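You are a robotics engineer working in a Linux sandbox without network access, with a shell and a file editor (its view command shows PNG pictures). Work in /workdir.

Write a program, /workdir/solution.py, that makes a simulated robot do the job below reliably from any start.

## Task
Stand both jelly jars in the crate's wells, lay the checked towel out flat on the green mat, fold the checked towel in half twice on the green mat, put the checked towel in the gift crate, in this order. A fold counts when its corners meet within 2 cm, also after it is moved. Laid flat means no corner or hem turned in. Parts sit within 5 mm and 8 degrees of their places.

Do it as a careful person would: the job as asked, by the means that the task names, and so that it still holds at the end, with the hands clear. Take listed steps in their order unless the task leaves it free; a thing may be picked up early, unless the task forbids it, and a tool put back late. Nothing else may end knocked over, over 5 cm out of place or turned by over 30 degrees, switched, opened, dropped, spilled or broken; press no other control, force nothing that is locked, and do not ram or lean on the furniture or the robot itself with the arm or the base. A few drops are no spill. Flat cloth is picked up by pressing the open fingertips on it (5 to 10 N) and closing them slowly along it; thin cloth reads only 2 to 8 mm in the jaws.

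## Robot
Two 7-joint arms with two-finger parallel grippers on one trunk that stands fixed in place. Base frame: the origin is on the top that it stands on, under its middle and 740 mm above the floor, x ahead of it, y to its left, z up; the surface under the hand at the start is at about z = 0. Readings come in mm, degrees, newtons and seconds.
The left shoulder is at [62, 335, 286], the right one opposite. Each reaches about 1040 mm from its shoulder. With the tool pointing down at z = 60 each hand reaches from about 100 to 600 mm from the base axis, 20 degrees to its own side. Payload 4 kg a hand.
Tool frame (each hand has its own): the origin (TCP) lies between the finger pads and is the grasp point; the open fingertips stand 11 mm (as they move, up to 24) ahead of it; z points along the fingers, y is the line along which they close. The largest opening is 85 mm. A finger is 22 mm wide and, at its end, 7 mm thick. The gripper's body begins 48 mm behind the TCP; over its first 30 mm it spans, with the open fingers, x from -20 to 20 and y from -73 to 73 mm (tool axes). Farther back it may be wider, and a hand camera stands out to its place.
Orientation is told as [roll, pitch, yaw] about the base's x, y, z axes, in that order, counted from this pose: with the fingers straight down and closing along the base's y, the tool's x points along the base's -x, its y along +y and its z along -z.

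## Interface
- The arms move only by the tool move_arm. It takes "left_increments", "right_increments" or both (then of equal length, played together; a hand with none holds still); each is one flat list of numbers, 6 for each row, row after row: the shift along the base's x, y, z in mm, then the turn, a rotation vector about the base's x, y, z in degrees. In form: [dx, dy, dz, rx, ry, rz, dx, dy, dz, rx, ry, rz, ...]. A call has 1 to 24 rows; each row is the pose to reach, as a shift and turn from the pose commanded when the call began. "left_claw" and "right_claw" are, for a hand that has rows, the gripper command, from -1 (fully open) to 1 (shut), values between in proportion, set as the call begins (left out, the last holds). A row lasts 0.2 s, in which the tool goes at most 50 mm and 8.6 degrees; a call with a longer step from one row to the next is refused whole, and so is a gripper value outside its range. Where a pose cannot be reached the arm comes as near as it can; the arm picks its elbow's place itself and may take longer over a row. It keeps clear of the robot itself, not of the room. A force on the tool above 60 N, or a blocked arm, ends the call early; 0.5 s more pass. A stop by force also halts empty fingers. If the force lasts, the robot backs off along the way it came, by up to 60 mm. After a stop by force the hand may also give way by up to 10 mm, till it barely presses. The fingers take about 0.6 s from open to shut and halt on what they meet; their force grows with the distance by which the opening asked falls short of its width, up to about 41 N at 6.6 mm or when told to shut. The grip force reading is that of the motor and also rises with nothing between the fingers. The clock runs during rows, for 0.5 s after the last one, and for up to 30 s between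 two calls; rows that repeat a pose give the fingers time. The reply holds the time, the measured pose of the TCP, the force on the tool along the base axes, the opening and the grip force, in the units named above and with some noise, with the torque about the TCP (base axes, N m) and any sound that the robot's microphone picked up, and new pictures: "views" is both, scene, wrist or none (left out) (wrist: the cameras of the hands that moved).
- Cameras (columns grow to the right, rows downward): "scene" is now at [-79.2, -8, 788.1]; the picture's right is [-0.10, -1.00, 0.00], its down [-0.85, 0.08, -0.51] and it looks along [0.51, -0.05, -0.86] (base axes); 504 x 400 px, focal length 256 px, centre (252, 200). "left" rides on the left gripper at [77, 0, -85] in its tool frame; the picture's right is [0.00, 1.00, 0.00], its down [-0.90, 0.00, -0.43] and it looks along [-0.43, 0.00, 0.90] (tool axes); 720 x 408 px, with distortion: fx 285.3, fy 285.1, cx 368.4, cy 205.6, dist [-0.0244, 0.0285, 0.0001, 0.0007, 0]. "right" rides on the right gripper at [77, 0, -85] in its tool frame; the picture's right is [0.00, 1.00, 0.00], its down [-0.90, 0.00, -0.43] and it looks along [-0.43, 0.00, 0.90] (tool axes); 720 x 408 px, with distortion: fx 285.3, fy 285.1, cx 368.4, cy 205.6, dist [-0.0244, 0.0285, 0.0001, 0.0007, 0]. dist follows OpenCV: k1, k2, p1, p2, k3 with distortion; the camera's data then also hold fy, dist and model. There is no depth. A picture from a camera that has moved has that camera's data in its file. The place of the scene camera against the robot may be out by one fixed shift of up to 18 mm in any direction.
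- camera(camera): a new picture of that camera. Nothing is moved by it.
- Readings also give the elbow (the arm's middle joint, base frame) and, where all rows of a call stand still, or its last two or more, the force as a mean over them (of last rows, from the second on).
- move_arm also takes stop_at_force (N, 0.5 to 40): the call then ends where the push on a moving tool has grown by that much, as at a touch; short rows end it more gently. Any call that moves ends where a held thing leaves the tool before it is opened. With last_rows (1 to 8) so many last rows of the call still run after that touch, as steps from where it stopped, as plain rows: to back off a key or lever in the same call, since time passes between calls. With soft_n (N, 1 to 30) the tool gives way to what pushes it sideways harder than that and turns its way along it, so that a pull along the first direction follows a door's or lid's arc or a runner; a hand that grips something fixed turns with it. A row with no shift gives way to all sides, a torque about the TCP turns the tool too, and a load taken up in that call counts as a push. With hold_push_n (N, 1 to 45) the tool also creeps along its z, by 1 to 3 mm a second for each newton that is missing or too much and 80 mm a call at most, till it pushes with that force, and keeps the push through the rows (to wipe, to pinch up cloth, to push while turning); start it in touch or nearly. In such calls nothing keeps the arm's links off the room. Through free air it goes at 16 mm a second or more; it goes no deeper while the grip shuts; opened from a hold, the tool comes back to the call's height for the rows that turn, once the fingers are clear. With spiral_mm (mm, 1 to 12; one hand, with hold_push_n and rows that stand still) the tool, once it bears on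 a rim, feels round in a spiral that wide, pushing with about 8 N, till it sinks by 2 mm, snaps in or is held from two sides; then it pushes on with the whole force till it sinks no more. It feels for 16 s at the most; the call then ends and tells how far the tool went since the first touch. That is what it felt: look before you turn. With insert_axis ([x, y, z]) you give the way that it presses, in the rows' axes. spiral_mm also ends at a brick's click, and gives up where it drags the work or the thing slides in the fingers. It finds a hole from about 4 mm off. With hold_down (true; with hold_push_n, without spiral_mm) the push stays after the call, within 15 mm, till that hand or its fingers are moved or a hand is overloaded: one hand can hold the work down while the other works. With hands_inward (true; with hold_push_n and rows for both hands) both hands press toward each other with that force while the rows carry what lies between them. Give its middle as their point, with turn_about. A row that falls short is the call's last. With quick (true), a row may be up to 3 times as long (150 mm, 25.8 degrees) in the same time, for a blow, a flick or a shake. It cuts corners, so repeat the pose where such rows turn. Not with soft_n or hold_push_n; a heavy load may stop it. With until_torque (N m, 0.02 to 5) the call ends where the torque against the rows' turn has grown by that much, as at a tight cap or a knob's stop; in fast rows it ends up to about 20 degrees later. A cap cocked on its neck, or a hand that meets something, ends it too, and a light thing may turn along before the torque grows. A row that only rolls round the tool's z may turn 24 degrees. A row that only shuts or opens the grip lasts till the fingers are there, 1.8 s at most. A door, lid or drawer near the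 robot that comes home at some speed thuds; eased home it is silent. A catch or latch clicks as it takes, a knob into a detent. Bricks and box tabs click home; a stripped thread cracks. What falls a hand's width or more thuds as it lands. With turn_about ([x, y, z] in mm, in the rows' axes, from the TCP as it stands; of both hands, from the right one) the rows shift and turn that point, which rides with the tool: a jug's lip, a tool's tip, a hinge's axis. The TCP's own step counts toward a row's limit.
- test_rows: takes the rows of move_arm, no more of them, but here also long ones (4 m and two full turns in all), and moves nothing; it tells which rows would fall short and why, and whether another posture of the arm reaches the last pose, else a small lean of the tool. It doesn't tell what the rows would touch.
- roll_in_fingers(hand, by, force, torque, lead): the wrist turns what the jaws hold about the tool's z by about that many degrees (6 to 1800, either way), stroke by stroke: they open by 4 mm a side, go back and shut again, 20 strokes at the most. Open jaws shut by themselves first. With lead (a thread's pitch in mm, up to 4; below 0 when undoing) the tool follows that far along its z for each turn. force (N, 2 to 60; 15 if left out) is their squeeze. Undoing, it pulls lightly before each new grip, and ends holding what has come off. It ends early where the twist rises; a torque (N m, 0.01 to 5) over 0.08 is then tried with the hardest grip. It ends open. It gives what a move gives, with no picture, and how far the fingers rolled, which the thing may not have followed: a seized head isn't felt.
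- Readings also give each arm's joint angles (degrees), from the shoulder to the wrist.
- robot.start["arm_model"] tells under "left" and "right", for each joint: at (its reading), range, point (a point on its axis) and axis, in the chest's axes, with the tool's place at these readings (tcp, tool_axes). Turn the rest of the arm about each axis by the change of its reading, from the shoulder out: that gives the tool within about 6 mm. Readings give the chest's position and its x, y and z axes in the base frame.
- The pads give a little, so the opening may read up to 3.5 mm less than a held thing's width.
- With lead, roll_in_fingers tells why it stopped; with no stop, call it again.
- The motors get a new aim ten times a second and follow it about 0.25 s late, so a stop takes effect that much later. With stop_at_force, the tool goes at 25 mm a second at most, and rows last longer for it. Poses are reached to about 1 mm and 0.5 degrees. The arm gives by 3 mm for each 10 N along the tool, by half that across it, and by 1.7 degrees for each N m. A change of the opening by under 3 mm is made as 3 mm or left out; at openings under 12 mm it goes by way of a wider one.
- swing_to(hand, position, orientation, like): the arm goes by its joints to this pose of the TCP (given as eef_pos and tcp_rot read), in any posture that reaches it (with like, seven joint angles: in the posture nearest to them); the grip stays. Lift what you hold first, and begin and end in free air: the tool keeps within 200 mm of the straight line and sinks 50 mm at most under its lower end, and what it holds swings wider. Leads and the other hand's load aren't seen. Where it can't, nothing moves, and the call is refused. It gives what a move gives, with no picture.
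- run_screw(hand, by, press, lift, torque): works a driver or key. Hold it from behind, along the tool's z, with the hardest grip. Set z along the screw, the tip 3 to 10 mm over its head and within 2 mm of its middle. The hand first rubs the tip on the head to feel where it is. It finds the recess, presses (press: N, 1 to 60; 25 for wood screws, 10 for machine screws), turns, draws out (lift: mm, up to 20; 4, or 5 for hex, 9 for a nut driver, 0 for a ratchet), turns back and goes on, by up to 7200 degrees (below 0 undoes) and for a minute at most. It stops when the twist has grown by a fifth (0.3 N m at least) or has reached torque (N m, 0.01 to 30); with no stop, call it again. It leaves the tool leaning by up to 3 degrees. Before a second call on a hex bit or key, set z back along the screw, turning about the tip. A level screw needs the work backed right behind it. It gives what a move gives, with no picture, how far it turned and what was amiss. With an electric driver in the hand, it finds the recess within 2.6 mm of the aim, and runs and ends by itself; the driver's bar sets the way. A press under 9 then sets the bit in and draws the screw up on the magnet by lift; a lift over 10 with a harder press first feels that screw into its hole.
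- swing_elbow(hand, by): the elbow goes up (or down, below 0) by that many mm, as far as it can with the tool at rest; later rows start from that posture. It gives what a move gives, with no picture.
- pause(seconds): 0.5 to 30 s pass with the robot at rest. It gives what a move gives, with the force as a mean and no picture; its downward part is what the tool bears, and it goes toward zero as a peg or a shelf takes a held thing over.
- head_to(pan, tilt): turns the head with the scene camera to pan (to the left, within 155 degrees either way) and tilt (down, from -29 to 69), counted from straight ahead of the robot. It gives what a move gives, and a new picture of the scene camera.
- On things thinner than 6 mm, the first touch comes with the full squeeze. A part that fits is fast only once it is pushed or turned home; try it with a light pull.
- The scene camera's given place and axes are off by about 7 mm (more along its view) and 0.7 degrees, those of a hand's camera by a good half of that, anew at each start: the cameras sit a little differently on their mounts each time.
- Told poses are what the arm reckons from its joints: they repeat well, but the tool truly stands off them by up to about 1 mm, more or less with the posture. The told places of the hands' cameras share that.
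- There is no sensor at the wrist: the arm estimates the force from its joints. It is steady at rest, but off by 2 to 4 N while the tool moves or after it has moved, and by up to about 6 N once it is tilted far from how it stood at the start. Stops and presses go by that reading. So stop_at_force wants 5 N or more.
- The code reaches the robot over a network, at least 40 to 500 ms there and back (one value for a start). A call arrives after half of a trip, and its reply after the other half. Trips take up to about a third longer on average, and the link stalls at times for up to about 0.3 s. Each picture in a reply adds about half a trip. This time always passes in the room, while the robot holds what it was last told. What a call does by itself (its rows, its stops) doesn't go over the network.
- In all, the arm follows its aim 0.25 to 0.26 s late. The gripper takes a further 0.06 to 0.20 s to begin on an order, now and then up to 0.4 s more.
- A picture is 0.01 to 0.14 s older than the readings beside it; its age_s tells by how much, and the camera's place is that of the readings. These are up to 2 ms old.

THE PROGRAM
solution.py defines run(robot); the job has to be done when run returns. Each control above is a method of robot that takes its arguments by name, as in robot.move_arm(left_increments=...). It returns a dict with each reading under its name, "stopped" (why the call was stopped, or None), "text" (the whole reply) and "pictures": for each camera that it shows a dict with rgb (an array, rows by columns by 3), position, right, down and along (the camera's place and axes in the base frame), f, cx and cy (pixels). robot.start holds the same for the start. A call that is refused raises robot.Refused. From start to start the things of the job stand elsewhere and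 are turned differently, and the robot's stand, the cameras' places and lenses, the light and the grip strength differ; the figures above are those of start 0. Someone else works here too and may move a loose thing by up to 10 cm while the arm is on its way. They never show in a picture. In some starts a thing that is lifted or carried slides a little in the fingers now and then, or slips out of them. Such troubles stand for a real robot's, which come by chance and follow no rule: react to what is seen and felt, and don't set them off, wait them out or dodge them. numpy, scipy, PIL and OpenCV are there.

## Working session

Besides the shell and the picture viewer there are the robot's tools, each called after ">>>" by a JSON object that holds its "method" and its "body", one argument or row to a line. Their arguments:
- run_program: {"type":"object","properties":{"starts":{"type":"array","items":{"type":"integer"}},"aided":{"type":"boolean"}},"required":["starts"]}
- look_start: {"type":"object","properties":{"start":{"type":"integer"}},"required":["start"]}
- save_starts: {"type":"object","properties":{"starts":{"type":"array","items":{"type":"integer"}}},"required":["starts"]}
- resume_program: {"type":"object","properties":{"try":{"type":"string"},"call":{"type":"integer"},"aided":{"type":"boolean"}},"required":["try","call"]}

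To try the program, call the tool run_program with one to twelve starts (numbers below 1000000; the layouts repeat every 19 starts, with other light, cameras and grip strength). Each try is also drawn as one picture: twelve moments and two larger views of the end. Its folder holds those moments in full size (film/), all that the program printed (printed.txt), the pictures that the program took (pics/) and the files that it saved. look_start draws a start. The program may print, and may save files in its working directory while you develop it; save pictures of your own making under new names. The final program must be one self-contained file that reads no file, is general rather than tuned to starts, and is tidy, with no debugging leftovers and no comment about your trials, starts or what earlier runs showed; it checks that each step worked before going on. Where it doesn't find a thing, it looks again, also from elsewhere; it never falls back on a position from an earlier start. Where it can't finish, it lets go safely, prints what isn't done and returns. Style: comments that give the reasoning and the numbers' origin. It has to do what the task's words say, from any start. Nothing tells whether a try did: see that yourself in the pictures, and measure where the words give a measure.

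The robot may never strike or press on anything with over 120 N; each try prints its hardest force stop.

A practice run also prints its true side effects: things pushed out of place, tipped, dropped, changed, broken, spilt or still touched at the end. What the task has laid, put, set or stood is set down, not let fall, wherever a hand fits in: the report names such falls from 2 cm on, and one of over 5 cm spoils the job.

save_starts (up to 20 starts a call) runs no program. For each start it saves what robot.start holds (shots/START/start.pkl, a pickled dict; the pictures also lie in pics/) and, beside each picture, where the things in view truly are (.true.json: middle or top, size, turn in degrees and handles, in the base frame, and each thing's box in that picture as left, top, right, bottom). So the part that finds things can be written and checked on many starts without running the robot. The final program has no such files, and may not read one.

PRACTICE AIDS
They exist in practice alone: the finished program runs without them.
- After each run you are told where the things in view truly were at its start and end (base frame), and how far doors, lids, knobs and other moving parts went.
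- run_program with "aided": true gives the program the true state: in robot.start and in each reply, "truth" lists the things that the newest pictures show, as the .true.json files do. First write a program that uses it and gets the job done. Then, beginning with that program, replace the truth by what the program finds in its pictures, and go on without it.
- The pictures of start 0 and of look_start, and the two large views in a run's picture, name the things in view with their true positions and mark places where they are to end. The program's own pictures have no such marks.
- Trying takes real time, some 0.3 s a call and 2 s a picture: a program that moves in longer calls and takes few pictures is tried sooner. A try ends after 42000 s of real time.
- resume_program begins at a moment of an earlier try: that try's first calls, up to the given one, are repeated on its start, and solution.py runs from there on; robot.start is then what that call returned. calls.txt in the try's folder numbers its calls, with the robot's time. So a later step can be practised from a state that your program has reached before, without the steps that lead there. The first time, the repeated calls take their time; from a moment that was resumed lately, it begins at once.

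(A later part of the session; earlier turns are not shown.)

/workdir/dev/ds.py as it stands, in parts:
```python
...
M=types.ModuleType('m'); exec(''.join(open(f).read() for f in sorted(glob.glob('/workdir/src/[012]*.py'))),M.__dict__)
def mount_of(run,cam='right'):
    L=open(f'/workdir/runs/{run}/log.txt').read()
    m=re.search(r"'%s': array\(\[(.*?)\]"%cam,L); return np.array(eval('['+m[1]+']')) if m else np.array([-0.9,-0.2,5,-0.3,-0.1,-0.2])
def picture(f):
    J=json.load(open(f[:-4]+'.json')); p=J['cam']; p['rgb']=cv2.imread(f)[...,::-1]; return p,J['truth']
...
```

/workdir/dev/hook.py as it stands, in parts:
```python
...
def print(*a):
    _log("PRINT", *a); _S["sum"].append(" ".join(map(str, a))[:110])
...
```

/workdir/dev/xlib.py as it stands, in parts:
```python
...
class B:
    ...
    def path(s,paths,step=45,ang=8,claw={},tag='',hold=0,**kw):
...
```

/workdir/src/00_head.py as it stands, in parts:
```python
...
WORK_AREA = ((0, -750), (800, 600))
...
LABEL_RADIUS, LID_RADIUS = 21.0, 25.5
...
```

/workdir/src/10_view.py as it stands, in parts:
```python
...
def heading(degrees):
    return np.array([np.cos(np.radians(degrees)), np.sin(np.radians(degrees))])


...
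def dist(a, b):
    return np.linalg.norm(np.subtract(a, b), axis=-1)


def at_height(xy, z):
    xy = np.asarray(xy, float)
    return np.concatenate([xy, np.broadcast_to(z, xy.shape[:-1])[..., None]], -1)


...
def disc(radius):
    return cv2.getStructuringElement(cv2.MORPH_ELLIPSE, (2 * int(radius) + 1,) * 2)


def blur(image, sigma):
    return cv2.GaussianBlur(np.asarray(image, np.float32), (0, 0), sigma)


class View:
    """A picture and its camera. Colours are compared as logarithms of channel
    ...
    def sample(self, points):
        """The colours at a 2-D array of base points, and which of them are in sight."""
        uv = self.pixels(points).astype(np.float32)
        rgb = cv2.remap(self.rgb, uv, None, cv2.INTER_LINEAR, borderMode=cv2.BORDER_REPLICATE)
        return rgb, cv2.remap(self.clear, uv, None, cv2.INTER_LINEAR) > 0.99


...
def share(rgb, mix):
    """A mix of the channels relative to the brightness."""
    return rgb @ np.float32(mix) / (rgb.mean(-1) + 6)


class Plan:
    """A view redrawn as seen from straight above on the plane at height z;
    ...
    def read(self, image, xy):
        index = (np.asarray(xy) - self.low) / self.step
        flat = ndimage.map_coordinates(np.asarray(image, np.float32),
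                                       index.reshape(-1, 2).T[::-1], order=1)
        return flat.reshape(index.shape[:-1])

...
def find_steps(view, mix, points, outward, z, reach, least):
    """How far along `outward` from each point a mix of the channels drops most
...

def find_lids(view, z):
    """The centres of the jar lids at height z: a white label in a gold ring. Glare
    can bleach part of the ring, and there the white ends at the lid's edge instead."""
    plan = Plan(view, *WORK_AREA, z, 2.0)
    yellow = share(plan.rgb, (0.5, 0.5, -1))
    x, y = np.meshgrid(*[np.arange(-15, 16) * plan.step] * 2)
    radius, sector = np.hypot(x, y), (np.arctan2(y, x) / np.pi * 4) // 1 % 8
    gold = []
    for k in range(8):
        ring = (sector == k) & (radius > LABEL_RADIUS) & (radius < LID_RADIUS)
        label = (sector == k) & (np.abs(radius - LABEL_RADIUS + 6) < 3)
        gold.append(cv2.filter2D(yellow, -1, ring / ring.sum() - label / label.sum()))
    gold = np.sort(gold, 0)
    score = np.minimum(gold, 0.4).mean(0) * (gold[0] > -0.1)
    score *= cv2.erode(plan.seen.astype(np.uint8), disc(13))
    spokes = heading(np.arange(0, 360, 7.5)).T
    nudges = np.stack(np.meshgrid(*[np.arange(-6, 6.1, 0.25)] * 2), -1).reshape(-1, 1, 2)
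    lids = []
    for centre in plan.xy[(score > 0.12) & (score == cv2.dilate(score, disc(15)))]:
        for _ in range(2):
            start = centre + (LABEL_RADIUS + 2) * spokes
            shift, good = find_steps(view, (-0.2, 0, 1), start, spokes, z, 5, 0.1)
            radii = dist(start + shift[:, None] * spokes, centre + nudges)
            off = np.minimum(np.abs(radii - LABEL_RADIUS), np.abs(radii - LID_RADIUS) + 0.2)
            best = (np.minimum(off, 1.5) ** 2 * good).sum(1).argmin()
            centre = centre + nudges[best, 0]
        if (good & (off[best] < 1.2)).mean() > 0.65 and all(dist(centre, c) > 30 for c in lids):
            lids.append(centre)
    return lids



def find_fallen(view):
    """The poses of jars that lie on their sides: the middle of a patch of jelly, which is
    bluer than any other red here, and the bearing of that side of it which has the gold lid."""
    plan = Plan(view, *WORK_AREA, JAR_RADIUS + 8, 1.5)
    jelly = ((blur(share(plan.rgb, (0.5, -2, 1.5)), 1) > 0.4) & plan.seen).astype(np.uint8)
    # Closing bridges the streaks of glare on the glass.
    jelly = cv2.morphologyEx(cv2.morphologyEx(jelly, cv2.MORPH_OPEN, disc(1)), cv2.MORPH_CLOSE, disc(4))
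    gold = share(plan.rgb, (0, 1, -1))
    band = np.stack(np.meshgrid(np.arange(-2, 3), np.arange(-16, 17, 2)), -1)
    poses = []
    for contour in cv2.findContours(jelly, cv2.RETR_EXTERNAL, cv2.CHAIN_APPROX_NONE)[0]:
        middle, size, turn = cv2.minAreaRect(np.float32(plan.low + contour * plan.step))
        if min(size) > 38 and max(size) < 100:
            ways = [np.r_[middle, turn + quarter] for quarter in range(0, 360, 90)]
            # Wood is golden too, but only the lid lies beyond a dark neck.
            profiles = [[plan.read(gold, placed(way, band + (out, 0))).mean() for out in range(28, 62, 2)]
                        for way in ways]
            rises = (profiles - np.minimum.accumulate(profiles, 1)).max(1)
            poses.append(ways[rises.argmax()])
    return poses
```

View /tmp/m.png

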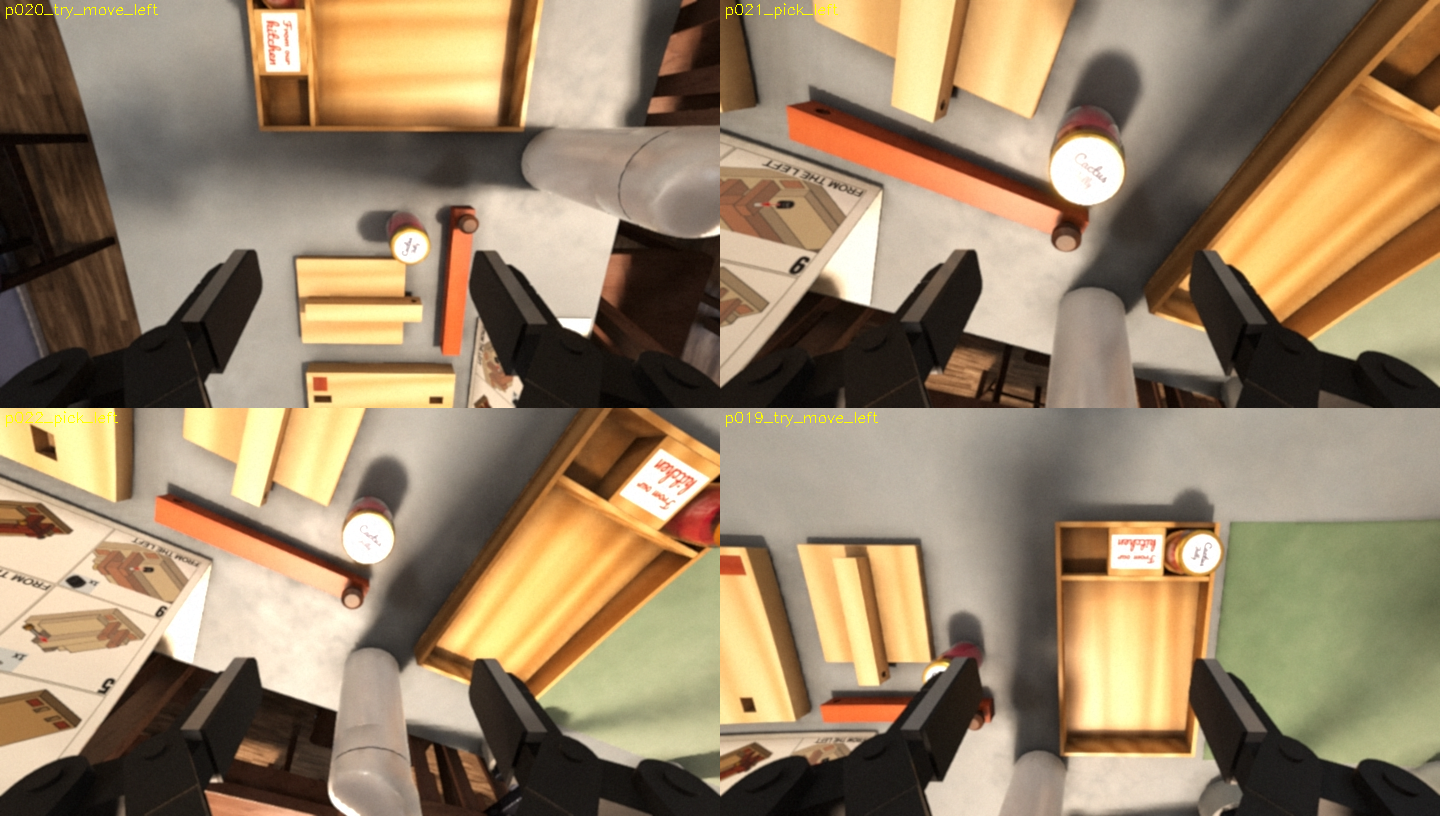

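```bash
cd /workdir; cat > dev/tlid2.py <<'E'
import sys; sys.path.insert(0,'dev')
from ds import *
import pickle
from multiprocessing import Pool
def one(f):
    try:
        p,T=picture(f)
    except Exception: return None
    if not T: return None
    run=f.split('/')[1]
    v=M.View(p,'left',mount_of(run,'left'))
    J=[t for t in T if 'jar' in t['name'] and t.get('tilt',0)<10]
    J={tuple(t['centre']):t for t in J}.values()
    lids=M.find_lids(v,82.)
    out=[]
    for t in J:
        c=np.array(t['centre'][:2]); ring=M.at_height(c+27*M.heading(np.arange(0,360,30)).T,82.)
        vis=v.sample(ring[None])[1].all()
        d=min([M.dist(l,c) for l in lids]+[999]); seated=t['centre'][2]>43
        if vis: out.append(('hit' if d<9 else 'MISS',round(d,1),seated,round(v.place[2])))
    for l in lids:
        if all(M.dist(l,t['centre'][:2])>15 for t in J): out.append(('FALSE',l.round().tolist(),0,0))
    return f,out
if __name__=='__main__':
    fs=[f for pat in sys.argv[1:] for f in sorted(glob.glob(pat))]
    R=[r for r in Pool(2).map(one,fs) if r]
    n=0; E=[]
    for f,o in R:
        for x in o:
            if x[0]=='hit': n+=1; E+=[x[1]]*(not x[2])
            else: print(f[5:],x)
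    print(len(fs),'hits',n,np.percentile(E,(50,90,99,100)))
E
ls runs/0[6-9]*/p*_pick_left.png | wc -l; ls runs/0[6-9]*/p0[0-3]*_try_move_left.png | wc -l; time python3 dev/tlid2.py 'runs/0[6-9]*/p*_pick_left.png' 2>&1 | tail -60
```

```text
378
518
066_start195/p018_pick_left.png ('MISS', 999, False, 265)
072_start209/p008_pick_left.png ('MISS', 999, False, 204)
072_start209/p010_pick_left.png ('MISS', 999, False, 203)
072_start209/p011_pick_left.png ('MISS', np.float64(157.6), False, 378)
072_start209/p016_pick_left.png ('MISS', 999, False, 204)
072_start209/p020_pick_left.png ('MISS', 999, False, 203)
072_start209/p021_pick_left.png ('MISS', np.float64(157.5), False, 378)
072_start209/p026_pick_left.png ('MISS', 999, False, 204)
072_start209/p028_pick_left.png ('MISS', 999, False, 203)
072_start209/p029_pick_left.png ('MISS', np.float64(157.5), False, 378)
072_start209/p034_pick_left.png ('MISS', 999, False, 204)
072_start209/p035_pick_left.png ('MISS', np.float64(157.8), False, 379)
072_start209/p040_pick_left.png ('MISS', 999, False, 205)
072_start209/p042_pick_left.png ('MISS', 999, False, 203)
072_start209/p043_pick_left.png ('MISS', np.float64(157.6), False, 378)
072_start209/p048_pick_left.png ('MISS', 999, False, 204)
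072_start209/p050_pick_left.png ('MISS', 999, False, 203)
072_start209/p052_pick_left.png ('MISS', 999, False, 204)
072_start209/p053_pick_left.png ('MISS', np.float64(157.5), False, 378)
072_start209/p058_pick_left.png ('MISS', 999, False, 204)
072_start209/p060_pick_left.png ('MISS', 999, False, 203)
072_start212/p030_pick_left.png ('MISS', 999, True, 189)
072_start212/p032_pick_left.png ('MISS', 999, True, 188)
072_start212/p034_pick_left.png ('MISS', 999, True, 187)
072_start212/p036_pick_left.png ('MISS', 999, True, 188)
086_start228/p008_pick_left.png ('MISS', 999, False, 189)
086_start232/p008_pick_left.png ('MISS', 999, False, 189)
087_start248/p008_pick_left.png ('MISS', 999, False, 192)
087_start251/p008_pick_left.png ('MISS', 999, False, 192)
096_start273/p008_pick_left.png ('MISS', np.float64(192.5), False, 259)
096_start273/p024_pick_left.png ('MISS', 999, False, 184)
096_start284/p011_pick_left.png ('MISS', np.float64(103.7), False, 271)
097_start1/p008_pick_left.png ('MISS', np.float64(101.0), False, 197)
097_start11/p022_pick_left.png ('MISS', 999, False, 176)
097_start4/p008_pick_left.png ('MISS', 999, False, 194)
097_start5/p021_pick_left.png ('MISS', 999, False, 255)
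378 hits 399 [1.2 3.  4.7 5.3]
real	0m55.004s
user	1m34.128s
sys	0m8.710s
```

```bash
cd /workdir; cat > dev/tlid3.py <<'E'
import sys; sys.path.insert(0,'dev')
from ds import *
rows=[]
for f in sys.argv[1:]:
    f='runs/'+f+'_pick_left.png'; p,T=picture(f); v=M.View(p,'left',mount_of(f.split('/')[1],'left'))
    J=[t for t in T if 'jar' in t['name']]; lids=M.find_lids(v,82.)
    for t in J:
        c=np.array(t['centre'][:2])
        if v.sample(M.at_height(c,82.)[None,None])[1].all() and (min([M.dist(l,c) for l in lids]+[99])>9 or len(J)==1):
            P=M.Plan(v,c-50,c+50,82,.5); im=P.rgb[...,::-1].astype(np.uint8).copy(); cv2.putText(im,f[5:22],(2,12),0,.4,(0,255,255))
            s=cv2.applyColorMap(np.clip(M.share(P.rgb,(.5,.5,-1))*255,0,255).astype(np.uint8),cv2.COLORMAP_TURBO); rows.append(np.hstack([im,s])); break
while len(rows)%4: rows.append(rows[0]*0)
cv2.imwrite('/tmp/m.png',np.vstack([np.hstack(rows[i:i+4]) for i in range(0,len(rows),4)]))
E
python3 dev/tlid3.py 066_start195/p018 072_start209/p008 072_start209/p011 072_start212/p030 086_start228/p008 086_start232/p008 087_start248/p008 087_start251/p008 096_start273/p008 096_start273/p024 096_start284/p011 097_start1/p008 097_start11/p022 097_start4/p008 097_start5/p021 097_start5/p022
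```

```text
(no output)
```

View /tmp/m.png

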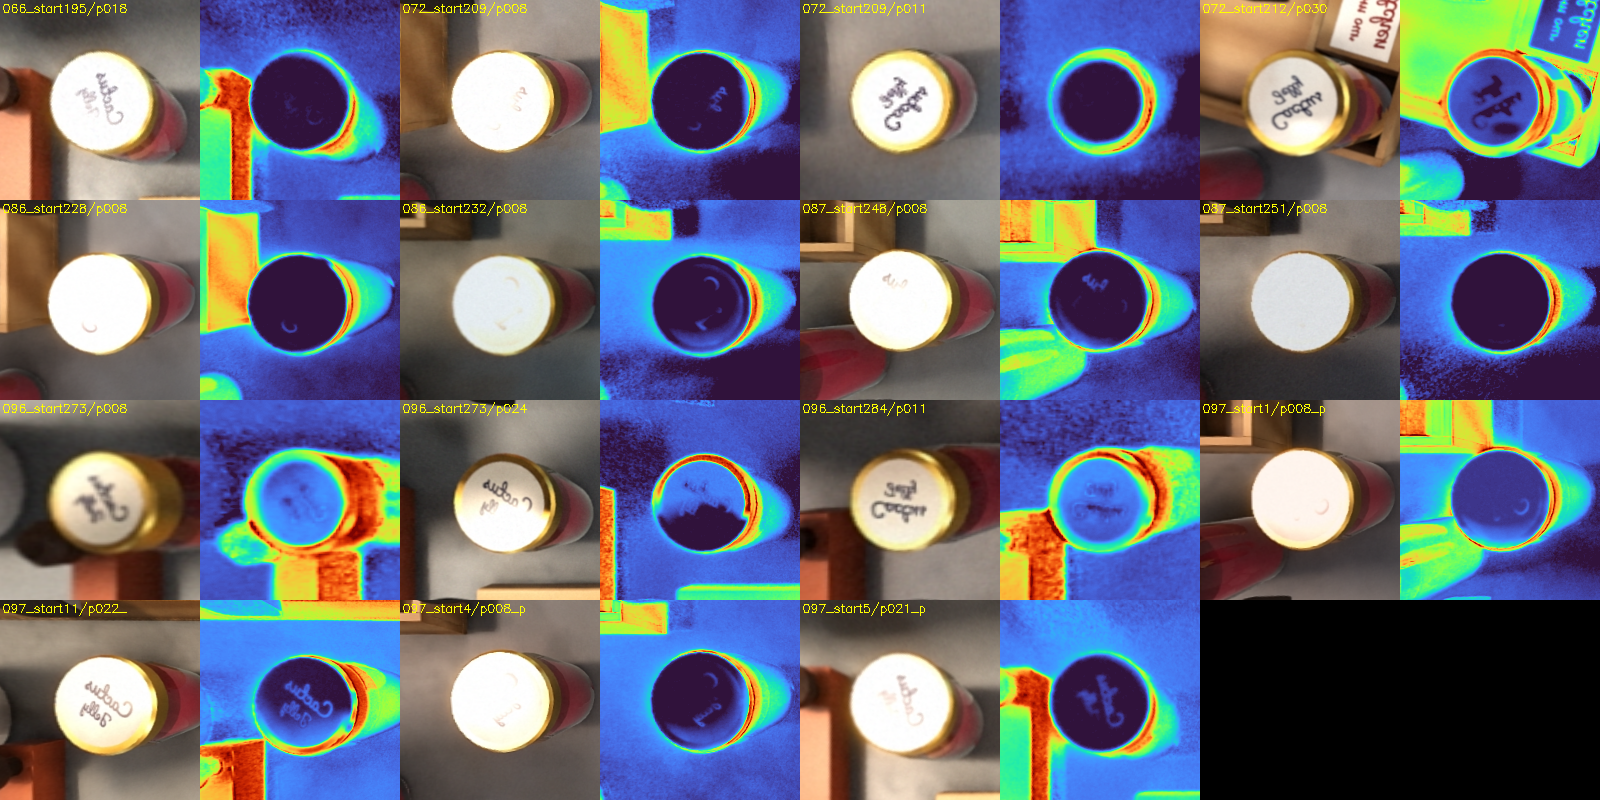

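```bash
cd /workdir; cp -r src dev/src_097; python3 - <<'E'
import re
s=open('src/10_view.py').read()
a=s.index('def find_lids'); b=s.index('def find_fallen')
new='''def find_lids(view, z):
    """The centres of the jar lids at height z: a white label in a gold ring. Glare
    can bleach the ring, and there the white ends at the lid's edge instead."""
    plan = Plan(view, *WORK_AREA, z, 2.0)
    blue = np.log(plan.rgb[..., 2] + 6)
    x, y = np.meshgrid(*[np.arange(-15, 16) * plan.step] * 2)
    radius, sector = np.hypot(x, y), (np.arctan2(y, x) / np.pi * 4) // 1 % 8
    drops = []
    for k in range(8):
        bands = [(sector == k) & (np.abs(radius - middle) < 2.2)
                 for middle in (LABEL_RADIUS - 3, LABEL_RADIUS + 2.5, LID_RADIUS + 2)]
        label, ring, beyond = (cv2.filter2D(blue, -1, band / band.sum()) for band in bands)
        drops.append(label - np.minimum(ring, beyond))
    score = np.min(drops, 0) * cv2.erode(plan.seen.astype(np.uint8), disc(13))
    score *= blur(np.abs(share(plan.rgb, (1, 0, -1))), 4) < 0.4
    spokes = heading(np.arange(0, 360, 7.5)).T
    nudges = np.stack(np.meshgrid(*[np.arange(-6, 6.1, 0.25)] * 2), -1).reshape(-1, 1, 2)
    lids = []
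    for centre in plan.xy[(score > 0.08) & (score == cv2.dilate(score, disc(15)))]:
        for _ in range(2):
            start = centre + (LABEL_RADIUS + 2) * spokes
            shift, good = find_steps(view, (-0.2, 0, 1), start, spokes, z, 5, 0.1)
            radii = dist(start + shift[:, None] * spokes, centre + nudges)
            off = np.minimum(np.abs(radii - LABEL_RADIUS), np.abs(radii - LID_RADIUS + 0.7) + 0.2)
            best = (np.minimum(off, 1.5) ** 2 * good).sum(1).argmin()
            centre = centre + nudges[best, 0]
        round_ = good & (radii[best] > LABEL_RADIUS - 1.2) & (radii[best] < LID_RADIUS + 1)
        DBG.append((centre, plan.read(score, centre), round_.mean(), (good & (off[best] < 1.2)).mean()))
        if round_.mean() > 0.8 and all(dist(centre, lid) > 30 for lid in lids):
            lids.append(centre)
    return lids
DBG=[]

'''
open('src/10_view.py','w').write(s[:a]+new+s[b:])
s=open('dev/tlid2.py').read()
s=s.replace("lids=M.find_lids(v,82.)","M.DBG.clear(); lids=M.find_lids(v,82.)")
s=s.replace("    return f,out","    return f,out,[(min([M.dist(d[0],t['centre'][:2]) for t in J]+[999]),*map(float,d[1:])) for d in M.DBG]")
s=s.replace("for f,o in R:","D=np.array([d for r in R for d in r[2]]); np.set_printoptions(precision=2); T=D[D[:,0]<9]; F=D[D[:,0]>15]; print('true',len(T),np.percentile(T,(0,1,5,50),0)); print('false',len(F),np.percentile(F,(50,95,99,100),0))\n    for f,o,_ in R:")
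open('dev/tlid2.py','w').write(s)
E
time python3 dev/tlid2.py 'runs/0[6-9]*/p*_pick_left.png' 2>&1 | tail -60
```

```text
true 443 [[0.   0.   0.54 0.54]
 [0.25 0.   0.75 0.68]
 [0.25 0.39 0.92 0.77]
 [1.   0.69 1.   0.92]]
false 538 [[ 88.41   0.03   0.46   0.38]
 [274.72   0.19   0.69   0.54]
 [355.56   0.24   0.71   0.56]
 [425.85   0.3    0.71   0.6 ]]
087_start251/p009_pick_left.png ('MISS', np.float64(179.7), False, 267)
378 hits 434 [0.9  2.1  3.25 4.4 ]
real	1m22.147s
user	2m28.936s
sys	0m6.336s
```

```bash
cd /workdir; time python3 dev/tlid2.py 'runs/0[6-9]*/p0[0-3]*_try_move_left.png' 2>&1 | tail -60; python3 dev/tlid3.py 087_start251/p009
```

```text
true 689 [[0.   0.   0.71 0.62]
 [0.25 0.   0.77 0.74]
 [0.35 0.49 0.94 0.84]
 [1.12 0.93 1.   1.  ]]
false 1021 [[184.32   0.02   0.56   0.46]
 [506.06   0.14   0.71   0.58]
 [591.33   0.19   0.73   0.62]
 [695.31   0.26   0.77   0.67]]
067_start7/p017_try_move_left.png ('MISS', np.float64(9.1), False, 363)
068_start7/p015_try_move_left.png ('MISS', np.float64(9.3), False, 363)
073_start7/p022_try_move_left.png ('MISS', np.float64(9.6), False, 363)
518 hits 665 [1.   1.8  2.71 6.9 ]
real	1m47.827s
user	3m16.077s
sys	0m8.531s
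```

```bash
cd /workdir; python3 - <<'E'
s=open('src/10_view.py').read()
s=s.replace("""        for _ in range(2):
            start = centre + (LABEL""","""        strength = plan.read(score, centre)
        for _ in range(2):
            start = centre + (LABEL""").replace("DBG.append((centre, plan.read(score, centre), round_.mean(), (good & (off[best] < 1.2)).mean()))","DBG.append((centre, strength, round_.mean(), round_.mean() + min(strength, 0.5)))")
s=s.replace("score > 0.08","score > 0.15")
open('src/10_view.py','w').write(s)
E
time python3 dev/tlid2.py 'runs/0[89]*/p0[0-3]*_left.png' 'runs/07[2]*/p0*pick_left.png' 2>&1 | tail -60
```

```text
true 926 [[0.   0.17 0.54 0.71]
 [0.25 0.37 0.79 1.25]
 [0.25 0.53 0.94 1.42]
 [1.03 0.91 1.   1.5 ]]
false 629 [[129.34   0.2    0.65   0.85]
 [439.56   0.31   0.71   0.96]
 [573.28   0.38   0.73   1.  ]
 [638.37   0.47   0.77   1.07]]
087_start251/p009_pick_left.png ('MISS', np.float64(179.7), False, 267)
754 hits 907 [0.9 2.  3.1 4.4]
real	2m27.609s
user	4m29.374s
sys	0m12.284s
```

```bash
cd /workdir; python3 - <<'E'
s=open('src/10_view.py').read()
a=s.index("        round_ = good"); b=s.index("def find_fallen")
s=s[:a]+'''        roundness = (good & (radii[best] > LABEL_RADIUS - 1.2) & (radii[best] < LID_RADIUS + 1)).mean()
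        # A patch of light on wood or paper can be fairly round or stand out well, but not both.
        if roundness + min(strength, 0.5) > 1.15 and all(dist(centre, lid) > 30 for lid in lids):
            lids.append(centre)
    return lids


'''+s[b:]
open('src/10_view.py','w').write(s)
s=open('dev/tlid2.py').read()
s=s.replace("M.DBG.clear(); ","").replace("for d in M.DBG]","for d in []]")
import re
s=re.sub(r"D=np.array\(\[d for r.*?\n    for f,o,_","for f,o,_",s,flags=re.S)
open('dev/tlid2.py','w').write(s)
E
python3 dev/tlid2.py 'runs/09[67]*/p0[0-3]*_left.png' 2>&1 | tail; grep -n "fell short\|STOP\|PRINT\|NOTE\|STOCK" runs/097_start{8,10,11,14}/log.txt | cut -c1-230 | head -70
```

```text
372 hits 401 [1.  2.  3.1 4.4]
runs/097_start8/log.txt:6:NOTE survey [np.float64(175.0), np.float64(87.0)] [ 285.4 -321.3    0.1] [303.3  84.8   0. ] {'left': array([-1.6, -1.9, -2.3, -0.2, -0.2,  0.4]), 'right': array([ 1.4,  5.3,  8.6,  0. , -0.2, -0.2])} -29
runs/097_start8/log.txt:21:20 seat t 68.9 {'stop_at_force': 8} STOP stopped in row 10 (left hand): the force on the tool changed l:[440.2  17.7  45.9 180.   -0.5   0.3] F[0.3, 1.1, -2.2] w55.7  q[ 44  40   8  -7 -32]
runs/097_start8/log.txt:34:33 try_move t 107.5 {'stop_at_force': 8} STOP stopped in row 4 (left hand): the force on the tool changed  l:[563.7 144.4  47.1 119.9  16.2 -34.5] F[3.3, 0.2, -4.5] w55.7  q[ 44  76  47 -18  43]
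runs/097_start8/log.txt:44:STOCK ([1], [], [array([579.2, 119.7]), array([577.5, 122.2]), array([576.5, 119.1])]) [([582.0, 112.0, 28.0], 90, -154.0), ([442.0, 18.0, 46.0], 0, -151.0)]
runs/097_start8/log.txt:46:NOTE fallen [578.3 121.5 296.6]
runs/097_start8/log.txt:51:PRINT Trying a jar again: the left hand fell short
runs/097_start8/log.txt:62:STOCK ([1], [], [array([556.3,  80.3]), array([553.9,  82.1]), array([554.6,  78.4])]) [([560.0, 75.0, 28.0], 90, -134.0), ([442.0, 18.0, 46.0], 0, -151.0)]
runs/097_start8/log.txt:64:NOTE fallen [553.9  82.9 315. ]
runs/097_start8/log.txt:69:PRINT Trying a jar again: the left hand fell short
runs/097_start8/log.txt:80:STOCK ([1], [], [array([544.8,  57.7]), array([541.8,  59.2]), array([543.6,  55.7])]) [([549.0, 53.0, 28.0], 90, -128.0), ([442.0, 18.0, 46.0], 0, -151.0)]
runs/097_start8/log.txt:82:NOTE fallen [541.4  59.7 323.1]
runs/097_start8/log.txt:84:PRINT Trying a jar again: the left hand fell short
runs/097_start8/log.txt:94:STOCK ([1], [], [array([544.8,  57.9]), array([541.7,  59.1]), array([544.8,  55.4])]) [([549.0, 53.0, 28.0], 90, -128.0), ([442.0, 18.0, 46.0], 0, -151.0)]
runs/097_start8/log.txt:96:NOTE fallen [541.8  59.6 323.1]
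runs/097_start8/log.txt:98:PRINT Trying a jar again: the left hand fell short
runs/097_start8/log.txt:108:STOCK ([1], [], [array([544.9,  57.8]), array([541.8,  59.6]), array([544.4,  55.6])]) [([549.0, 53.0, 28.0], 90, -128.0), ([442.0, 18.0, 46.0], 0, -151.0)]
runs/097_start8/log.txt:110:NOTE fallen [541.5  59.8 323.1]
runs/097_start8/log.txt:112:PRINT Trying a jar again: the left hand fell short
runs/097_start8/log.txt:122:STOCK ([1], [], [array([544.8,  57.8]), array([542. ,  59.4]), array([544.6,  55.6])]) [([549.0, 53.0, 28.0], 90, -128.0), ([442.0, 18.0, 46.0], 0, -151.0)]
runs/097_start8/log.txt:124:NOTE fallen [541.7  59.5 323.1]
runs/097_start8/log.txt:126:PRINT Trying a jar again: the left hand fell short
runs/097_start8/log.txt:136:STOCK ([1], [], [array([545. ,  57.3]), array([541.7,  59.3]), array([544.3,  55.6])]) [([549.0, 53.0, 28.0], 90, -128.0), ([442.0, 18.0, 46.0], 0, -151.0)]
runs/097_start8/log.txt:138:NOTE fallen [542.   59.4 323.1]
runs/097_start8/log.txt:140:PRINT Trying a jar again: the left hand fell short
runs/097_start8/log.txt:150:STOCK ([1], [], [array([544.8,  57.7]), array([541.8,  58.9]), array([544.5,  55.7])]) [([549.0, 53.0, 28.0], 90, -128.0), ([442.0, 18.0, 46.0], 0, -151.0)]
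runs/097_start8/log.txt:152:NOTE fallen [541.7  59.7 322.1]
runs/097_start8/log.txt:154:PRINT Trying a jar again: the left hand fell short
runs/097_start8/log.txt:164:STOCK ([1], [], [array([544.8,  57.8]), array([541.7,  59.3]), array([544.7,  55.4])]) [([549.0, 53.0, 28.0], 90, -128.0), ([442.0, 18.0, 46.0], 0, -151.0)]
runs/097_start8/log.txt:166:NOTE fallen [541.8  59.6 323.1]
runs/097_start8/log.txt:168:PRINT Trying a jar again: the left hand fell short
runs/097_start8/log.txt:178:STOCK ([1], [], [array([544.8,  58.1]), array([541.6,  59.2]), array([544.4,  55.7])]) [([549.0, 53.0, 28.0], 90, -128.0), ([442.0, 18.0, 46.0], 0, -151.0)]
runs/097_start8/log.txt:180:NOTE fallen [541.8  59.6 322.4]
runs/097_start8/log.txt:182:PRINT Trying a jar again: the left hand fell short
runs/097_start8/log.txt:185:PRINT Not done a jar is not in its well
runs/097_start10/log.txt:6:NOTE survey [np.float64(148.0), np.float64(96.0)] [ 284.7 -319.2    0.1] [302.6  86.2  -0.1] {'left': array([-4.3, -0.1, -2.1,  0.2, -0.2, -0.1]), 'right': array([ 1.7,  1.7,  5.4, -0.3,  0.3, -0. ])} -2
runs/097_start10/log.txt:17:16 seat t 53.8 {'stop_at_force': 8} STOP stopped in row 10 (left hand): the force on the tool changed l:[439.7  19.7  45.7 180.2   0.   -0.4] F[-2.3, -0.3, -1.6] w55.6  q[ 38  40  -1   2 -41]
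runs/097_start10/log.txt:28:27 try_move t 82.0 {'stop_at_force': 8} STOP stopped in row 4 (left hand): the force on the tool changed  l:[509.7  66.2  46.4  90.1  -0.2  44.3] F[-0.7, 0.1, -1.9] w54.8  q[-20  56 -38 -31 115]
runs/097_start10/log.txt:38:STOCK ([1], [], [array([511.5,  87. ]), array([513.8,  89.2]), array([513. ,  89.2])]) [([440.0, 20.0, 46.0], 0, -52.0), ([512.0, 97.0, 28.0], 90, -1.0)]
runs/097_start10/log.txt:40:NOTE fallen [513.8  87.8  90. ]
runs/097_start10/log.txt:42:39 stand_both.pick_fallen t 118.1 {'stop_at_force': 10} STOP stopped in row 5 (left hand): the force on the tool changed  l:[514.2 105.8  34.2  89.8   0.    0.2] F[-0.2, -0.2, 1.6] w64.4  q[ 53  50  47 
runs/097_start10/log.txt:43:NOTE torque [0.15, -0.22, -0.19] [-1.  0.]
runs/097_start10/log.txt:45:41 stand_both.pick_fallen t 121.3 {'stop_at_force': 10} STOP stopped in row 2 (left hand): the force on the tool changed  l:[496.4 105.3  34.9  90.3  -0.3   0.3] F[-0.3, -0.9, 3.1] w64.4  q[ 55  48  46 
runs/097_start10/log.txt:46:NOTE torque [0.05, 0.19, 0.02] [-1.  0.]
runs/097_start10/log.txt:48:43 stand_both.pick_fallen t 124.2 {'stop_at_force': 10} STOP stopped in row 2 (left hand): the force on the tool changed  l:[514.1 106.2  34.2  89.7   0.2  -0.2] F[-0.5, 0.4, 3.5] w64.4  q[ 52  50  45 -
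runs/097_start10/log.txt:49:NOTE torque [-0.11, 0.18, -0.08] [-1.  0.]
runs/097_start10/log.txt:51:PRINT Trying a jar again: the fingers cannot get round the jar
runs/097_start10/log.txt:61:STOCK ([1], [], [array([515.9,  84.9]), array([518.5,  86.3]), array([516.8,  86.2])]) [([440.0, 20.0, 46.0], 0, -52.0), ([517.0, 95.0, 27.0], 90, 176.0)]
runs/097_start10/log.txt:63:NOTE fallen [519.   85.5  90. ]
runs/097_start10/log.txt:68:PRINT Trying a jar again: the left hand fell short
runs/097_start10/log.txt:69:59 let_go.try_move t 169.4 {'stop_at_force': 8} STOP stopped in row 7 (left hand): the force on the tool changed  l:[491.6  37.4  86.9  76.4  -0.4   0.6] F[-1.0, -0.4, -2.2] w55.6  q[175 -68  97  68  21
runs/097_start10/log.txt:79:STOCK ([1], [], []) [([434.0, 21.0, 46.0], 0, -50.0), ([12019.0, -6964.0, -60744.0], 95, 145.0)]
runs/097_start10/log.txt:80:PRINT Not done a jar is not in its well
runs/097_start11/log.txt:6:NOTE survey [np.float64(175.0), np.float64(94.0)] [ 234.8 -269.4    0.1] [252.1 136.4   0.1] {'left': array([-1. ,  1.2,  3.2, -0.1, -0.2,  0. ]), 'right': array([ 2.6,  5.8,  1. , -0. , -0.4,  0.2])} -2
runs/097_start11/log.txt:17:16 seat t 48.7 {'stop_at_force': 8} STOP stopped in row 10 (left hand): the force on the tool changed l:[388.6  69.   45.8 179.8   0.    0.1] F[-1.2, 1.4, -1.3] w55.6  q[ 38  34   0   0 -37]
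runs/097_start11/log.txt:30:29 try_move t 80.8 {'stop_at_force': 8} STOP stopped in row 4 (left hand): the force on the tool changed  l:[272.2 307.   49.3  90.2   0.1 -54.8] F[-2.2, 1.0, -1.8] w55.9  q[65 51 15 24 16]
runs/097_start11/log.txt:40:STOCK ([1], [], [array([277.5, 296.2]), array([279., 294.]), array([281.2, 292.5]), array([277.5, 298.5])]) [([389.0, 69.0, 46.0], 0, 95.0), ([276.0, 282.0, 28.0], 90, -179.0)]
runs/097_start11/log.txt:42:NOTE fallen [279.  292.5 270. ]
runs/097_start11/log.txt:48:PRINT Trying a jar again: the left hand fell short
runs/097_start11/log.txt:59:STOCK ([1], [], [array([208.1, 173.4]), array([209. , 171.9]), array([205.7, 167.6]), array([206.8, 174.4]), array([212.2, 178.6])]) [([391.0, 69.0, 46.0], 0, 97.0), ([216.0, 184.0, 33.0], 90, -36.0)]
runs/097_start11/log.txt:61:NOTE fallen [212.8 176.5  55.3]
runs/097_start11/log.txt:66:PRINT Trying a jar again: the left hand fell short
runs/097_start11/log.txt:77:STOCK ([1], [], [array([261.7, 100.4]), array([262.6, 101.2]), array([267.4, 105.5])]) [([391.0, 69.0, 46.0], 0, 97.0), ([272.0, 112.0, 33.0], 90, -38.0)]
runs/097_start11/log.txt:79:NOTE fallen [268.  104.3  52.6]
runs/097_start11/log.txt:84:PRINT Trying a jar again: the left hand fell short
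runs/097_start11/log.txt:95:STOCK ([1], [], [array([198.8, 179. ]), array([203.2, 179.5]), array([191.9, 174.7]), array([196.1, 177.9]), array([204.2, 179.8])]) [([391.0, 69.0, 46.0], 0, 97.0), ([215.0, 182.0, 33.0], 90, 108.0)]
runs/097_start11/log.txt:98:NOTE fallen [208.1 180.4  18.4]
runs/097_start11/log.txt:108:96 stand_both.stand_up t 268.2 {'stop_at_force': 8} STOP stopped in row 4 (left hand): the force on the tool changed  l:[ 363.1 -102.9   43.3  213.3  -37.5  -24.7] F[-0.4, 1.1, -0.9] w55.6  q[ 102   65
runs/097_start11/log.txt:112:STOCK ([1], [array([ 355. , -109.5])], []) [([391.0, 69.0, 46.0], 0, 97.0), ([355.0, -109.0, 43.0], 0, 60.0)]
runs/097_start11/log.txt:121:108 stand_both.seat t 295.5 {'stop_at_force': 8} STOP stopped in row 10 (left hand): the force on the tool changed l:[388.2 202.   44.2 180.3  -0.1  -0.4] F[-0.6, 1.3, -3.1] w55.6  q[ 50  33  39 -36  1
runs/097_start11/log.txt:125:STOCK ([], [], []) [([391.0, 69.0, 46.0], 0, 97.0), ([390.0, 203.0, 46.0], 0, 117.0)]
```

```bash
cd /workdir; grep -l -i comb dev/*.py dev/src_*/*.py; ls -d runs/09[0-7]*|sed 's/_start.*//' | uniq -c; cat dev/var.py dev/w9lib.py dev/w9.py dev/w10.py dev/w0.py; cat dev/stows.py
```

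```text
dev/old_towel.py
dev/src_031/20_towel.py
dev/src_037/20_towel.py
dev/src_045/20_towel.py
dev/src_065/20_towel.py
dev/src_085/20_towel.py
dev/src_087/20_towel.py
dev/src_096/20_towel.py
dev/src_097/20_towel.py
dev/src_old/20_towel.py
      1 runs/090
      1 runs/091
      1 runs/092
      1 runs/093
      1 runs/094
      1 runs/095
     12 runs/096
     12 runs/097
def variant(n):
    import os
    for k in range(n):
        try:
            os.mkdir(f"/workdir/dev/lock/{k}"); _S["sum"].append(f"variant {k} at {time.strftime('%T')}"); _log("variant", k); return k
        except FileExistsError: pass
SURVEYS = {248: ([283.6,-220.8,0.1],[301.4,186,0],[-2.4,-2.3,0.5,-0.1,-0.2,-0.1],[-0.5,1.2,-3.3,-0.1,0.1,0.2],-298.4),
           256: ([283.4,-221.3,-0.1],[302.3,184.4,-0.2],[-0.1,1.3,6.3,0.1,0.1,-0.3],[1,0,-5.6,0,0.1,0.2],-297.7),
           258: ([234.4,-270.4,0.2],[251.6,135.4,0.1],[-4,-2.9,5.5,0.4,-0.6,-0.4],[2.5,1.3,-2.9,-0.5,-0.2,0.1],-299.2),
           255: ([285,-320.3,0.1],[303,85.5,0],[-1.6,5,-5.2,0.8,-0.2,0.1],[6.4,1.5,-1.3,0.1,0.2,0],-298.3)}
def which(robot): return 0
def spread_now():
    c = np.array(_S["truth"]["checked towel"]["own_corners"], float); return dist(c[:, None], c).max()
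def astride(pose, inward, opening, z, thick=4):
    tilt = min(np.degrees(thick / (opening + 7)), 8)
    return hand_pose(pose[:2] - opening / 2 * inward, z, pose[3], pose[4:] - tilt * inward)
def straddle(arms, bench, folder, bite, press, thick=4, steps=(0.22, 0.45, 0.7, 1)):
    square = folder.towel
    near, far, _, _ = square.quad()
    inward = left_of(unit(far - near)); apex = square.inside_edge((near + far) / 2, inward, 0)
    note("apex", apex, "bite", bite, "press", press)
    pose = level_pair({"right": apex + bite * inward}, 0, {"right": bearing(inward) - 270})["right"]
    wide = bite + 6
    arms.move(arms.over({"left": bench.aside(), "right": astride(pose, inward, wide, 70, thick)}), {"right": wide})
    arms.move({"right": [touching(astride(pose, inward, wide, 0, thick), 4)]}, step=35)
    arms.press(["right"], press)
    for closed in steps:
        arms.move({"right": [astride(pose, inward, wide * (1 - closed), arms.pose("right")[2], thick)]}, {"right": wide * (1 - closed)},
                  rest=1 + 2 * (closed == 1), hold_push_n=press, views="wrist" if closed == 1 else None)
    return pose, apex, inward
def lay_back(arms, bench, folder, rim, along):
    yaw = arms.pose("right")[3]
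    up = [hand_pose(rim + on * along, z, yaw, lean * along) for on, z, lean in PEEL]
    end = rim + 215 * along
    down = [hand_pose(end + (45 - x) * along, z - 3, yaw, -lean * along) for x, z, lean in INTO_BAY[1:]]
    folder.follow([{"right": up + down[:2]}], 25)
    folder.follow([{"right": down[2:]}], 16)
    arms.move({"right": [shifted(arms.pose("right"), -8 * along)]}, {"right": 30}, rest=2)
    arms.move({"right": [shifted(arms.pose("right"), z=TRAVEL)]}, step=25)
    frame = np.array([95, 0]) + np.array([105, 140]) * [(-1, -1), (-1, 1), (1, -1), (1, 1)]
    folder.towel = bench.look_at_towel(placed(bench.mat, frame), 10.0); note("towel", folder.towel)
def two_hand(arms, bench, folder, form, side=-42, bite=24, lift=34, inward_by=5, deep=24, opening=50, lean=50, z=8):
    square = folder.towel
    near, far, _, _ = square.quad()
    inward = left_of(unit(far - near)); ahead = unit(far - near)
    apex = square.inside_edge((near + far) / 2, inward, 0)
    spot = square.inside_edge(apex + side * ahead, inward, 0)
    def shovel(by, w, height=z): return jaw_pose(apex + by * inward, height, bearing(inward) - 270, -lean * inward, w)
    if form == 2:
        pose = leaned_into_reach("left", hand_pose(spot + bite * inward, 0, bearing(inward) - 90)); wide = bite + 6
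        note("left", pose)
        arms.move(arms.over({"left": astride(pose, inward, wide, 60), "right": shovel(-50, opening, 30)}), {"left": wide, "right": opening})
        arms.move({"left": [touching(astride(pose, inward, wide, 0), 8)]}, step=35)
        arms.press(["left"], 6)
        for w, rest in ((wide / 2, 1), (0, 3)):
            arms.move({"left": [astride(pose, inward, w, arms.pose("left")[2])]}, {"left": w}, rest=rest, hold_push_n=6, views="wrist" if w == 0 else None)
    else:
        pose = hand_pose(spot + bite * inward, 0, bearing(inward), 30 * inward); wide = 30
        arms.move(arms.over({"left": shifted(pose, z=60), "right": shovel(-50, opening, 30)}), {"left": wide, "right": opening})
        arms.move({"left": [touching(pose, 8)]}, step=35)
        arms.press(["left"], 7)
        arms.move({"left": []}, {"left": 0}, rest=3, hold_push_n=7, views="wrist")
    arms.move({"left": [shifted(arms.pose("left"), inward_by * inward, lift)], "right": [shovel(-20, opening)]}, step=12, rest=1, views="wrist")
    arms.move({"right": [shovel(deep, opening)]}, step=8, rest=1, views="wrist")
    arms.move({"left": [shifted(arms.pose("left"), z=lift - 6)], "right": []}, {"left": 30}, rest=2, views="wrist")
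    arms.move({"left": [shifted(arms.pose("left"), 30 * inward, 150)]}, step=30)
    for w in np.linspace(opening, 0, 5)[1:]:
        arms.move({"right": [shovel(deep, w)]}, {"right": w}, rest=1 + 2 * (w == 0), views="wrist" if w == 0 else None)
    arms.move(arms.over({"left": bench.aside()}))
    return apex + deep * inward, inward
def lay_back(arms, bench, folder, start, along):
    yaw = arms.pose("right")[3]
    up = [hand_pose(start + on * along, z, yaw, lean * along) for on, z, lean in PEEL]
    end = folder.rim_beyond(start, along) + 215 * along
    down = [hand_pose(end + (45 - x) * along, z - 3, yaw, -lean * along) for x, z, lean in INTO_BAY[1:]]
    folder.follow([{"right": up}], 25)
    folder.follow([{"right": down[:2]}], 25)
    folder.follow([{"right": down[2:]}], 16)
    arms.move({"right": [shifted(arms.pose("right"), -8 * along)]}, {"right": 30}, rest=2)
    arms.move({"right": [shifted(arms.pose("right"), z=TRAVEL)]}, step=25)
    frame = np.array([95, 0]) + np.array([105, 140]) * [(-1, -1), (-1, 1), (1, -1), (1, 1)]
    folder.towel = bench.look_at_towel(placed(bench.mat, frame), 10.0); note("towel", folder.towel)
def nose(arms, bench, folder, inset, opening, press, over=26, yaw=-180, lean=0):
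    square = folder.towel
    near, far, _, _ = square.quad()
    inward = left_of(unit(far - near)); apex = square.inside_edge((near + far) / 2, inward, 0)
    note("apex", apex, "inset", inset, "opening", opening, "press", press)
    pose = hand_pose(apex + inset * inward, 0, bearing(inward) + yaw, lean * inward)
    arms.move(arms.over({"left": bench.aside(), "right": shifted(pose, z=60)}), {"right": opening})
    arms.move({"right": [touching(pose, 6)]}, step=35)
    arms.press(["right"], press)
    arms.move({"right": []}, {"right": 0}, rest=4, hold_push_n=press, views="wrist")
    along = heading(bench.mat[2] + 90)
    rim = folder.rim_beyond(apex, along)
    end = hand_pose(rim + (inset - over) * along, 14, bearing(along) + yaw, lean * along)
    folder.follow([{"right": [shifted(arms.pose("right"), z=14), shifted(arms.pose("right"), -60 * along, 14)]}], 16)
    folder.follow([{"right": [end]}], 16)
    arms.move({"right": []}, {"right": opening + 10}, rest=2, views="wrist")
    arms.move({"right": [shifted(arms.pose("right"), -20 * along, 40)]}, step=25)
    folder.scoop(rim, along)
    yaw = arms.pose("right")[3]
    folder.follow([{"right": [hand_pose(rim + on * along, z, yaw, lean * along) for on, z, lean in PEEL]}], 25)
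def layers():
    c = np.array(_S["truth"]["checked towel"]["own_corners"], float)
    return c[ORDER]
ORDER = [2, 3, 0, 1]
def nip_drag(arms, bench, folder, over=33, bite=29):
    global NIP
    NIP = bite
    square = folder.towel
    near, far, _, _ = square.quad()
    inward, along = left_of(unit(far - near)), heading(bench.mat[2] + 90)
    apex = square.inside_edge((near + far) / 2, inward, 0)
    pose = level_pair({"right": apex + NIP * inward}, 0, {"right": bearing(inward) - 270})["right"]
    rim = folder.rim_beyond(apex, along)
    arms.move(arms.over({"left": bench.aside()}))
    end = hand_pose(rim + (bite - over) * along, 12, bearing(along) - 270)
    folder.nip(pose, inward)
    folder.follow([{"right": [shifted(arms.pose("right"), z=12), end]}], 16)
    return rim, along, end
def stroke(arms, start, by, press=3, opening=0):
    pose = hand_pose(start, 0, -180)
    arms.move(arms.over({"right": shifted(pose, z=50)}), {"right": opening})
    arms.move({"right": [shifted(pose, z=14)]}, step=25)
    arms.move({"right": []}, rest=4, hold_push_n=press)
    arms.move({"right": [shifted(arms.pose("right"), by)]}, step=6, views="wrist")
    arms.move({"right": [shifted(arms.pose("right"), z=60)]}, step=25, views="wrist")
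def hang(arms, folder, rim, along):
    folder.scoop(rim, along)
    yaw = arms.pose("right")[3]
    folder.follow([{"right": [hand_pose(rim + on * along, z, yaw, lean * along) for on, z, lean in PEEL]}], 25)
def setup(k):
    global DEV_VIEWS, DEV_SCENE
    DEV_VIEWS, DEV_SCENE = None, None
    resumed(*SURVEYS[248])
def light(arms, by, back, inset=(30, 40)):
    c = layers(); spot = c[3, :2] - inset[::-1]
    pose = hand_pose(spot, 14, -180)
    arms.move({"right": [shifted(arms.pose("right"), z=35), shifted(pose, z=35), pose]}, {"right": 0}, step=30)
    arms.move({"right": []}, rest=4, hold_push_n=5)
    z0 = arms.pose("right")[2]
    arms.move({"right": [shifted(arms.pose("right"), z=z0 + back)]}, rest=1)
    z1 = arms.pose("right")[2]
    arms.move({"right": [shifted(arms.pose("right"), (0, by))]}, step=6)
    z2 = arms.pose("right")[2]
    arms.move({"right": [shifted(arms.pose("right"), z=35)]}, step=30, views="wrist")
    d = layers() - c
    _S["sum"].append(f"by{by} back{back} z {z0:.1f} {z1:.1f} {z2:.1f} dy {d[:, 1].astype(int).tolist()} rel {(layers()[:, 1] - layers()[0, 1]).astype(int).tolist()}")
    return d[3, 1]
def _run(robot):
    arms, bench, cloth, folder = begin(robot, (95, 0), 10.0)
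    rim, along, end = nip_drag(arms, bench, folder, over=41)
    arms.move({"right": [shifted(end, -14 * along)]}, {"right": 36}, rest=2, views="wrist")
    for back in (5, 4, 3.2, 2.4, 1.6, 0.8, 0):
        if light(arms, 14, back) > 5: light(arms, -14, back)
def setup(k):
    global DEV_VIEWS, DEV_SCENE
    DEV_VIEWS, DEV_SCENE = "wrist", None
    resumed(*SURVEYS[248])
def _run(robot):
    arms, bench, cloth, folder = begin(robot, (95, 0), 10.0)
    folder.first_stripes = [np.array(FS)] * 4
    folder.draw_to_edge()
    try: folder.stow()
    except Setback as s: print("stow", s)
    _S["sum"].append(f"END {spread_now():.0f}")
    cloth.let_go()
    t = bench.look_at_towel(cloth.clear_bay()); note("towel", t)
FS = [11.0, -4.5]
def resumed(mat, crate, left, right, edge=-298.5):
    def survey(self):
        self.boxes.update({MAT: np.array(mat), CRATE: np.array(crate)})
        self.mounts.update(left=np.array(left), right=np.array(right)); self.edge = edge
    Bench.survey = survey
    Jars.stand_both = lambda self: None
def begin(robot, where=(25, 8), z=3.0):
    arms = Arms(robot); bench = Bench(arms); cloth = Cloth(bench); bench.survey()
    towel = bench.towel_in(bench.view("right"), placed(bench.mat, where), z); note("towel", towel)
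    bench.park()
    return arms, bench, cloth, Folder(cloth, towel)
def setup(k):
    global DEV_VIEWS, DEV_SCENE
    DEV_VIEWS, DEV_SCENE = "wrist", "both"
    resumed([284.7,-270,0],[303,135.9,0],[-0.8,0.9,-3.3,0.2,-0.4,0],[-0.9,-0.2,5,-0.3,-0.1,-0.2])
def DEV_CHECK(limit):
    c = np.array(_S["truth"]["checked towel"]["own_corners"], float)
    if dist(c[:, None], c).max() > limit: raise Setback("corners apart")
import sys,re,numpy as np
# layers B0 T1 T2 B3; each row: B0's place, then the others relative to it
for run in sys.argv[1:]:
    L=open(f'/workdir/runs/{run}/log.txt').read().split('\n'); order=None; on=False; print(run)
    for l in L:
        m=re.match(r'(\d+) (\S+) t ',l)
        if m:
            p=re.search(r' r:\[(.*?)\]',l); w=re.findall(r' w(\S+)',l); name=m[2]
            last=f"{m[1]} {name.split('.')[-1][:8]:8s} {np.array(p[1].split(),float)[:3].round().astype(int).tolist() if p else ''} w{w[-1] if w else ''}".replace(', ',',')
        if re.match('NOTE (nipped|apart)|PRINT',l) and on: print('   ',l[:100])
        o=re.search(r'top (\S+) own (.*?\]\])',l)
        if not o: continue
        c=np.array(eval(o[2]),float)
        if l.startswith('TOWEL'):
            a=float(l.split()[3])
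            if a>.96: d=c[:,:2]-c[:,:2].mean(0); order=np.argsort(np.arctan2(d[:,1],d[:,0]))[::-1]
            on=order is not None and .17<a<.28 and np.linalg.norm(c[:,None]-c,axis=-1).max()<60
            if order is None and len(sys.argv)>1 and .22<a<.28 and 'start7' in run: order=np.arange(4); on=True
        if not on: continue
        c=c[order].astype(int); D=np.linalg.norm(c[:,None]-c,axis=-1)
        print(f"  {'look' if l.startswith('TOWEL') else last:38s}",str(c[0].tolist()).replace(' ',''),str((c[1:]-c[0]).tolist()).replace(' ',''),f'max{D.max():.0f} top{float(o[1]):.0f}')
```

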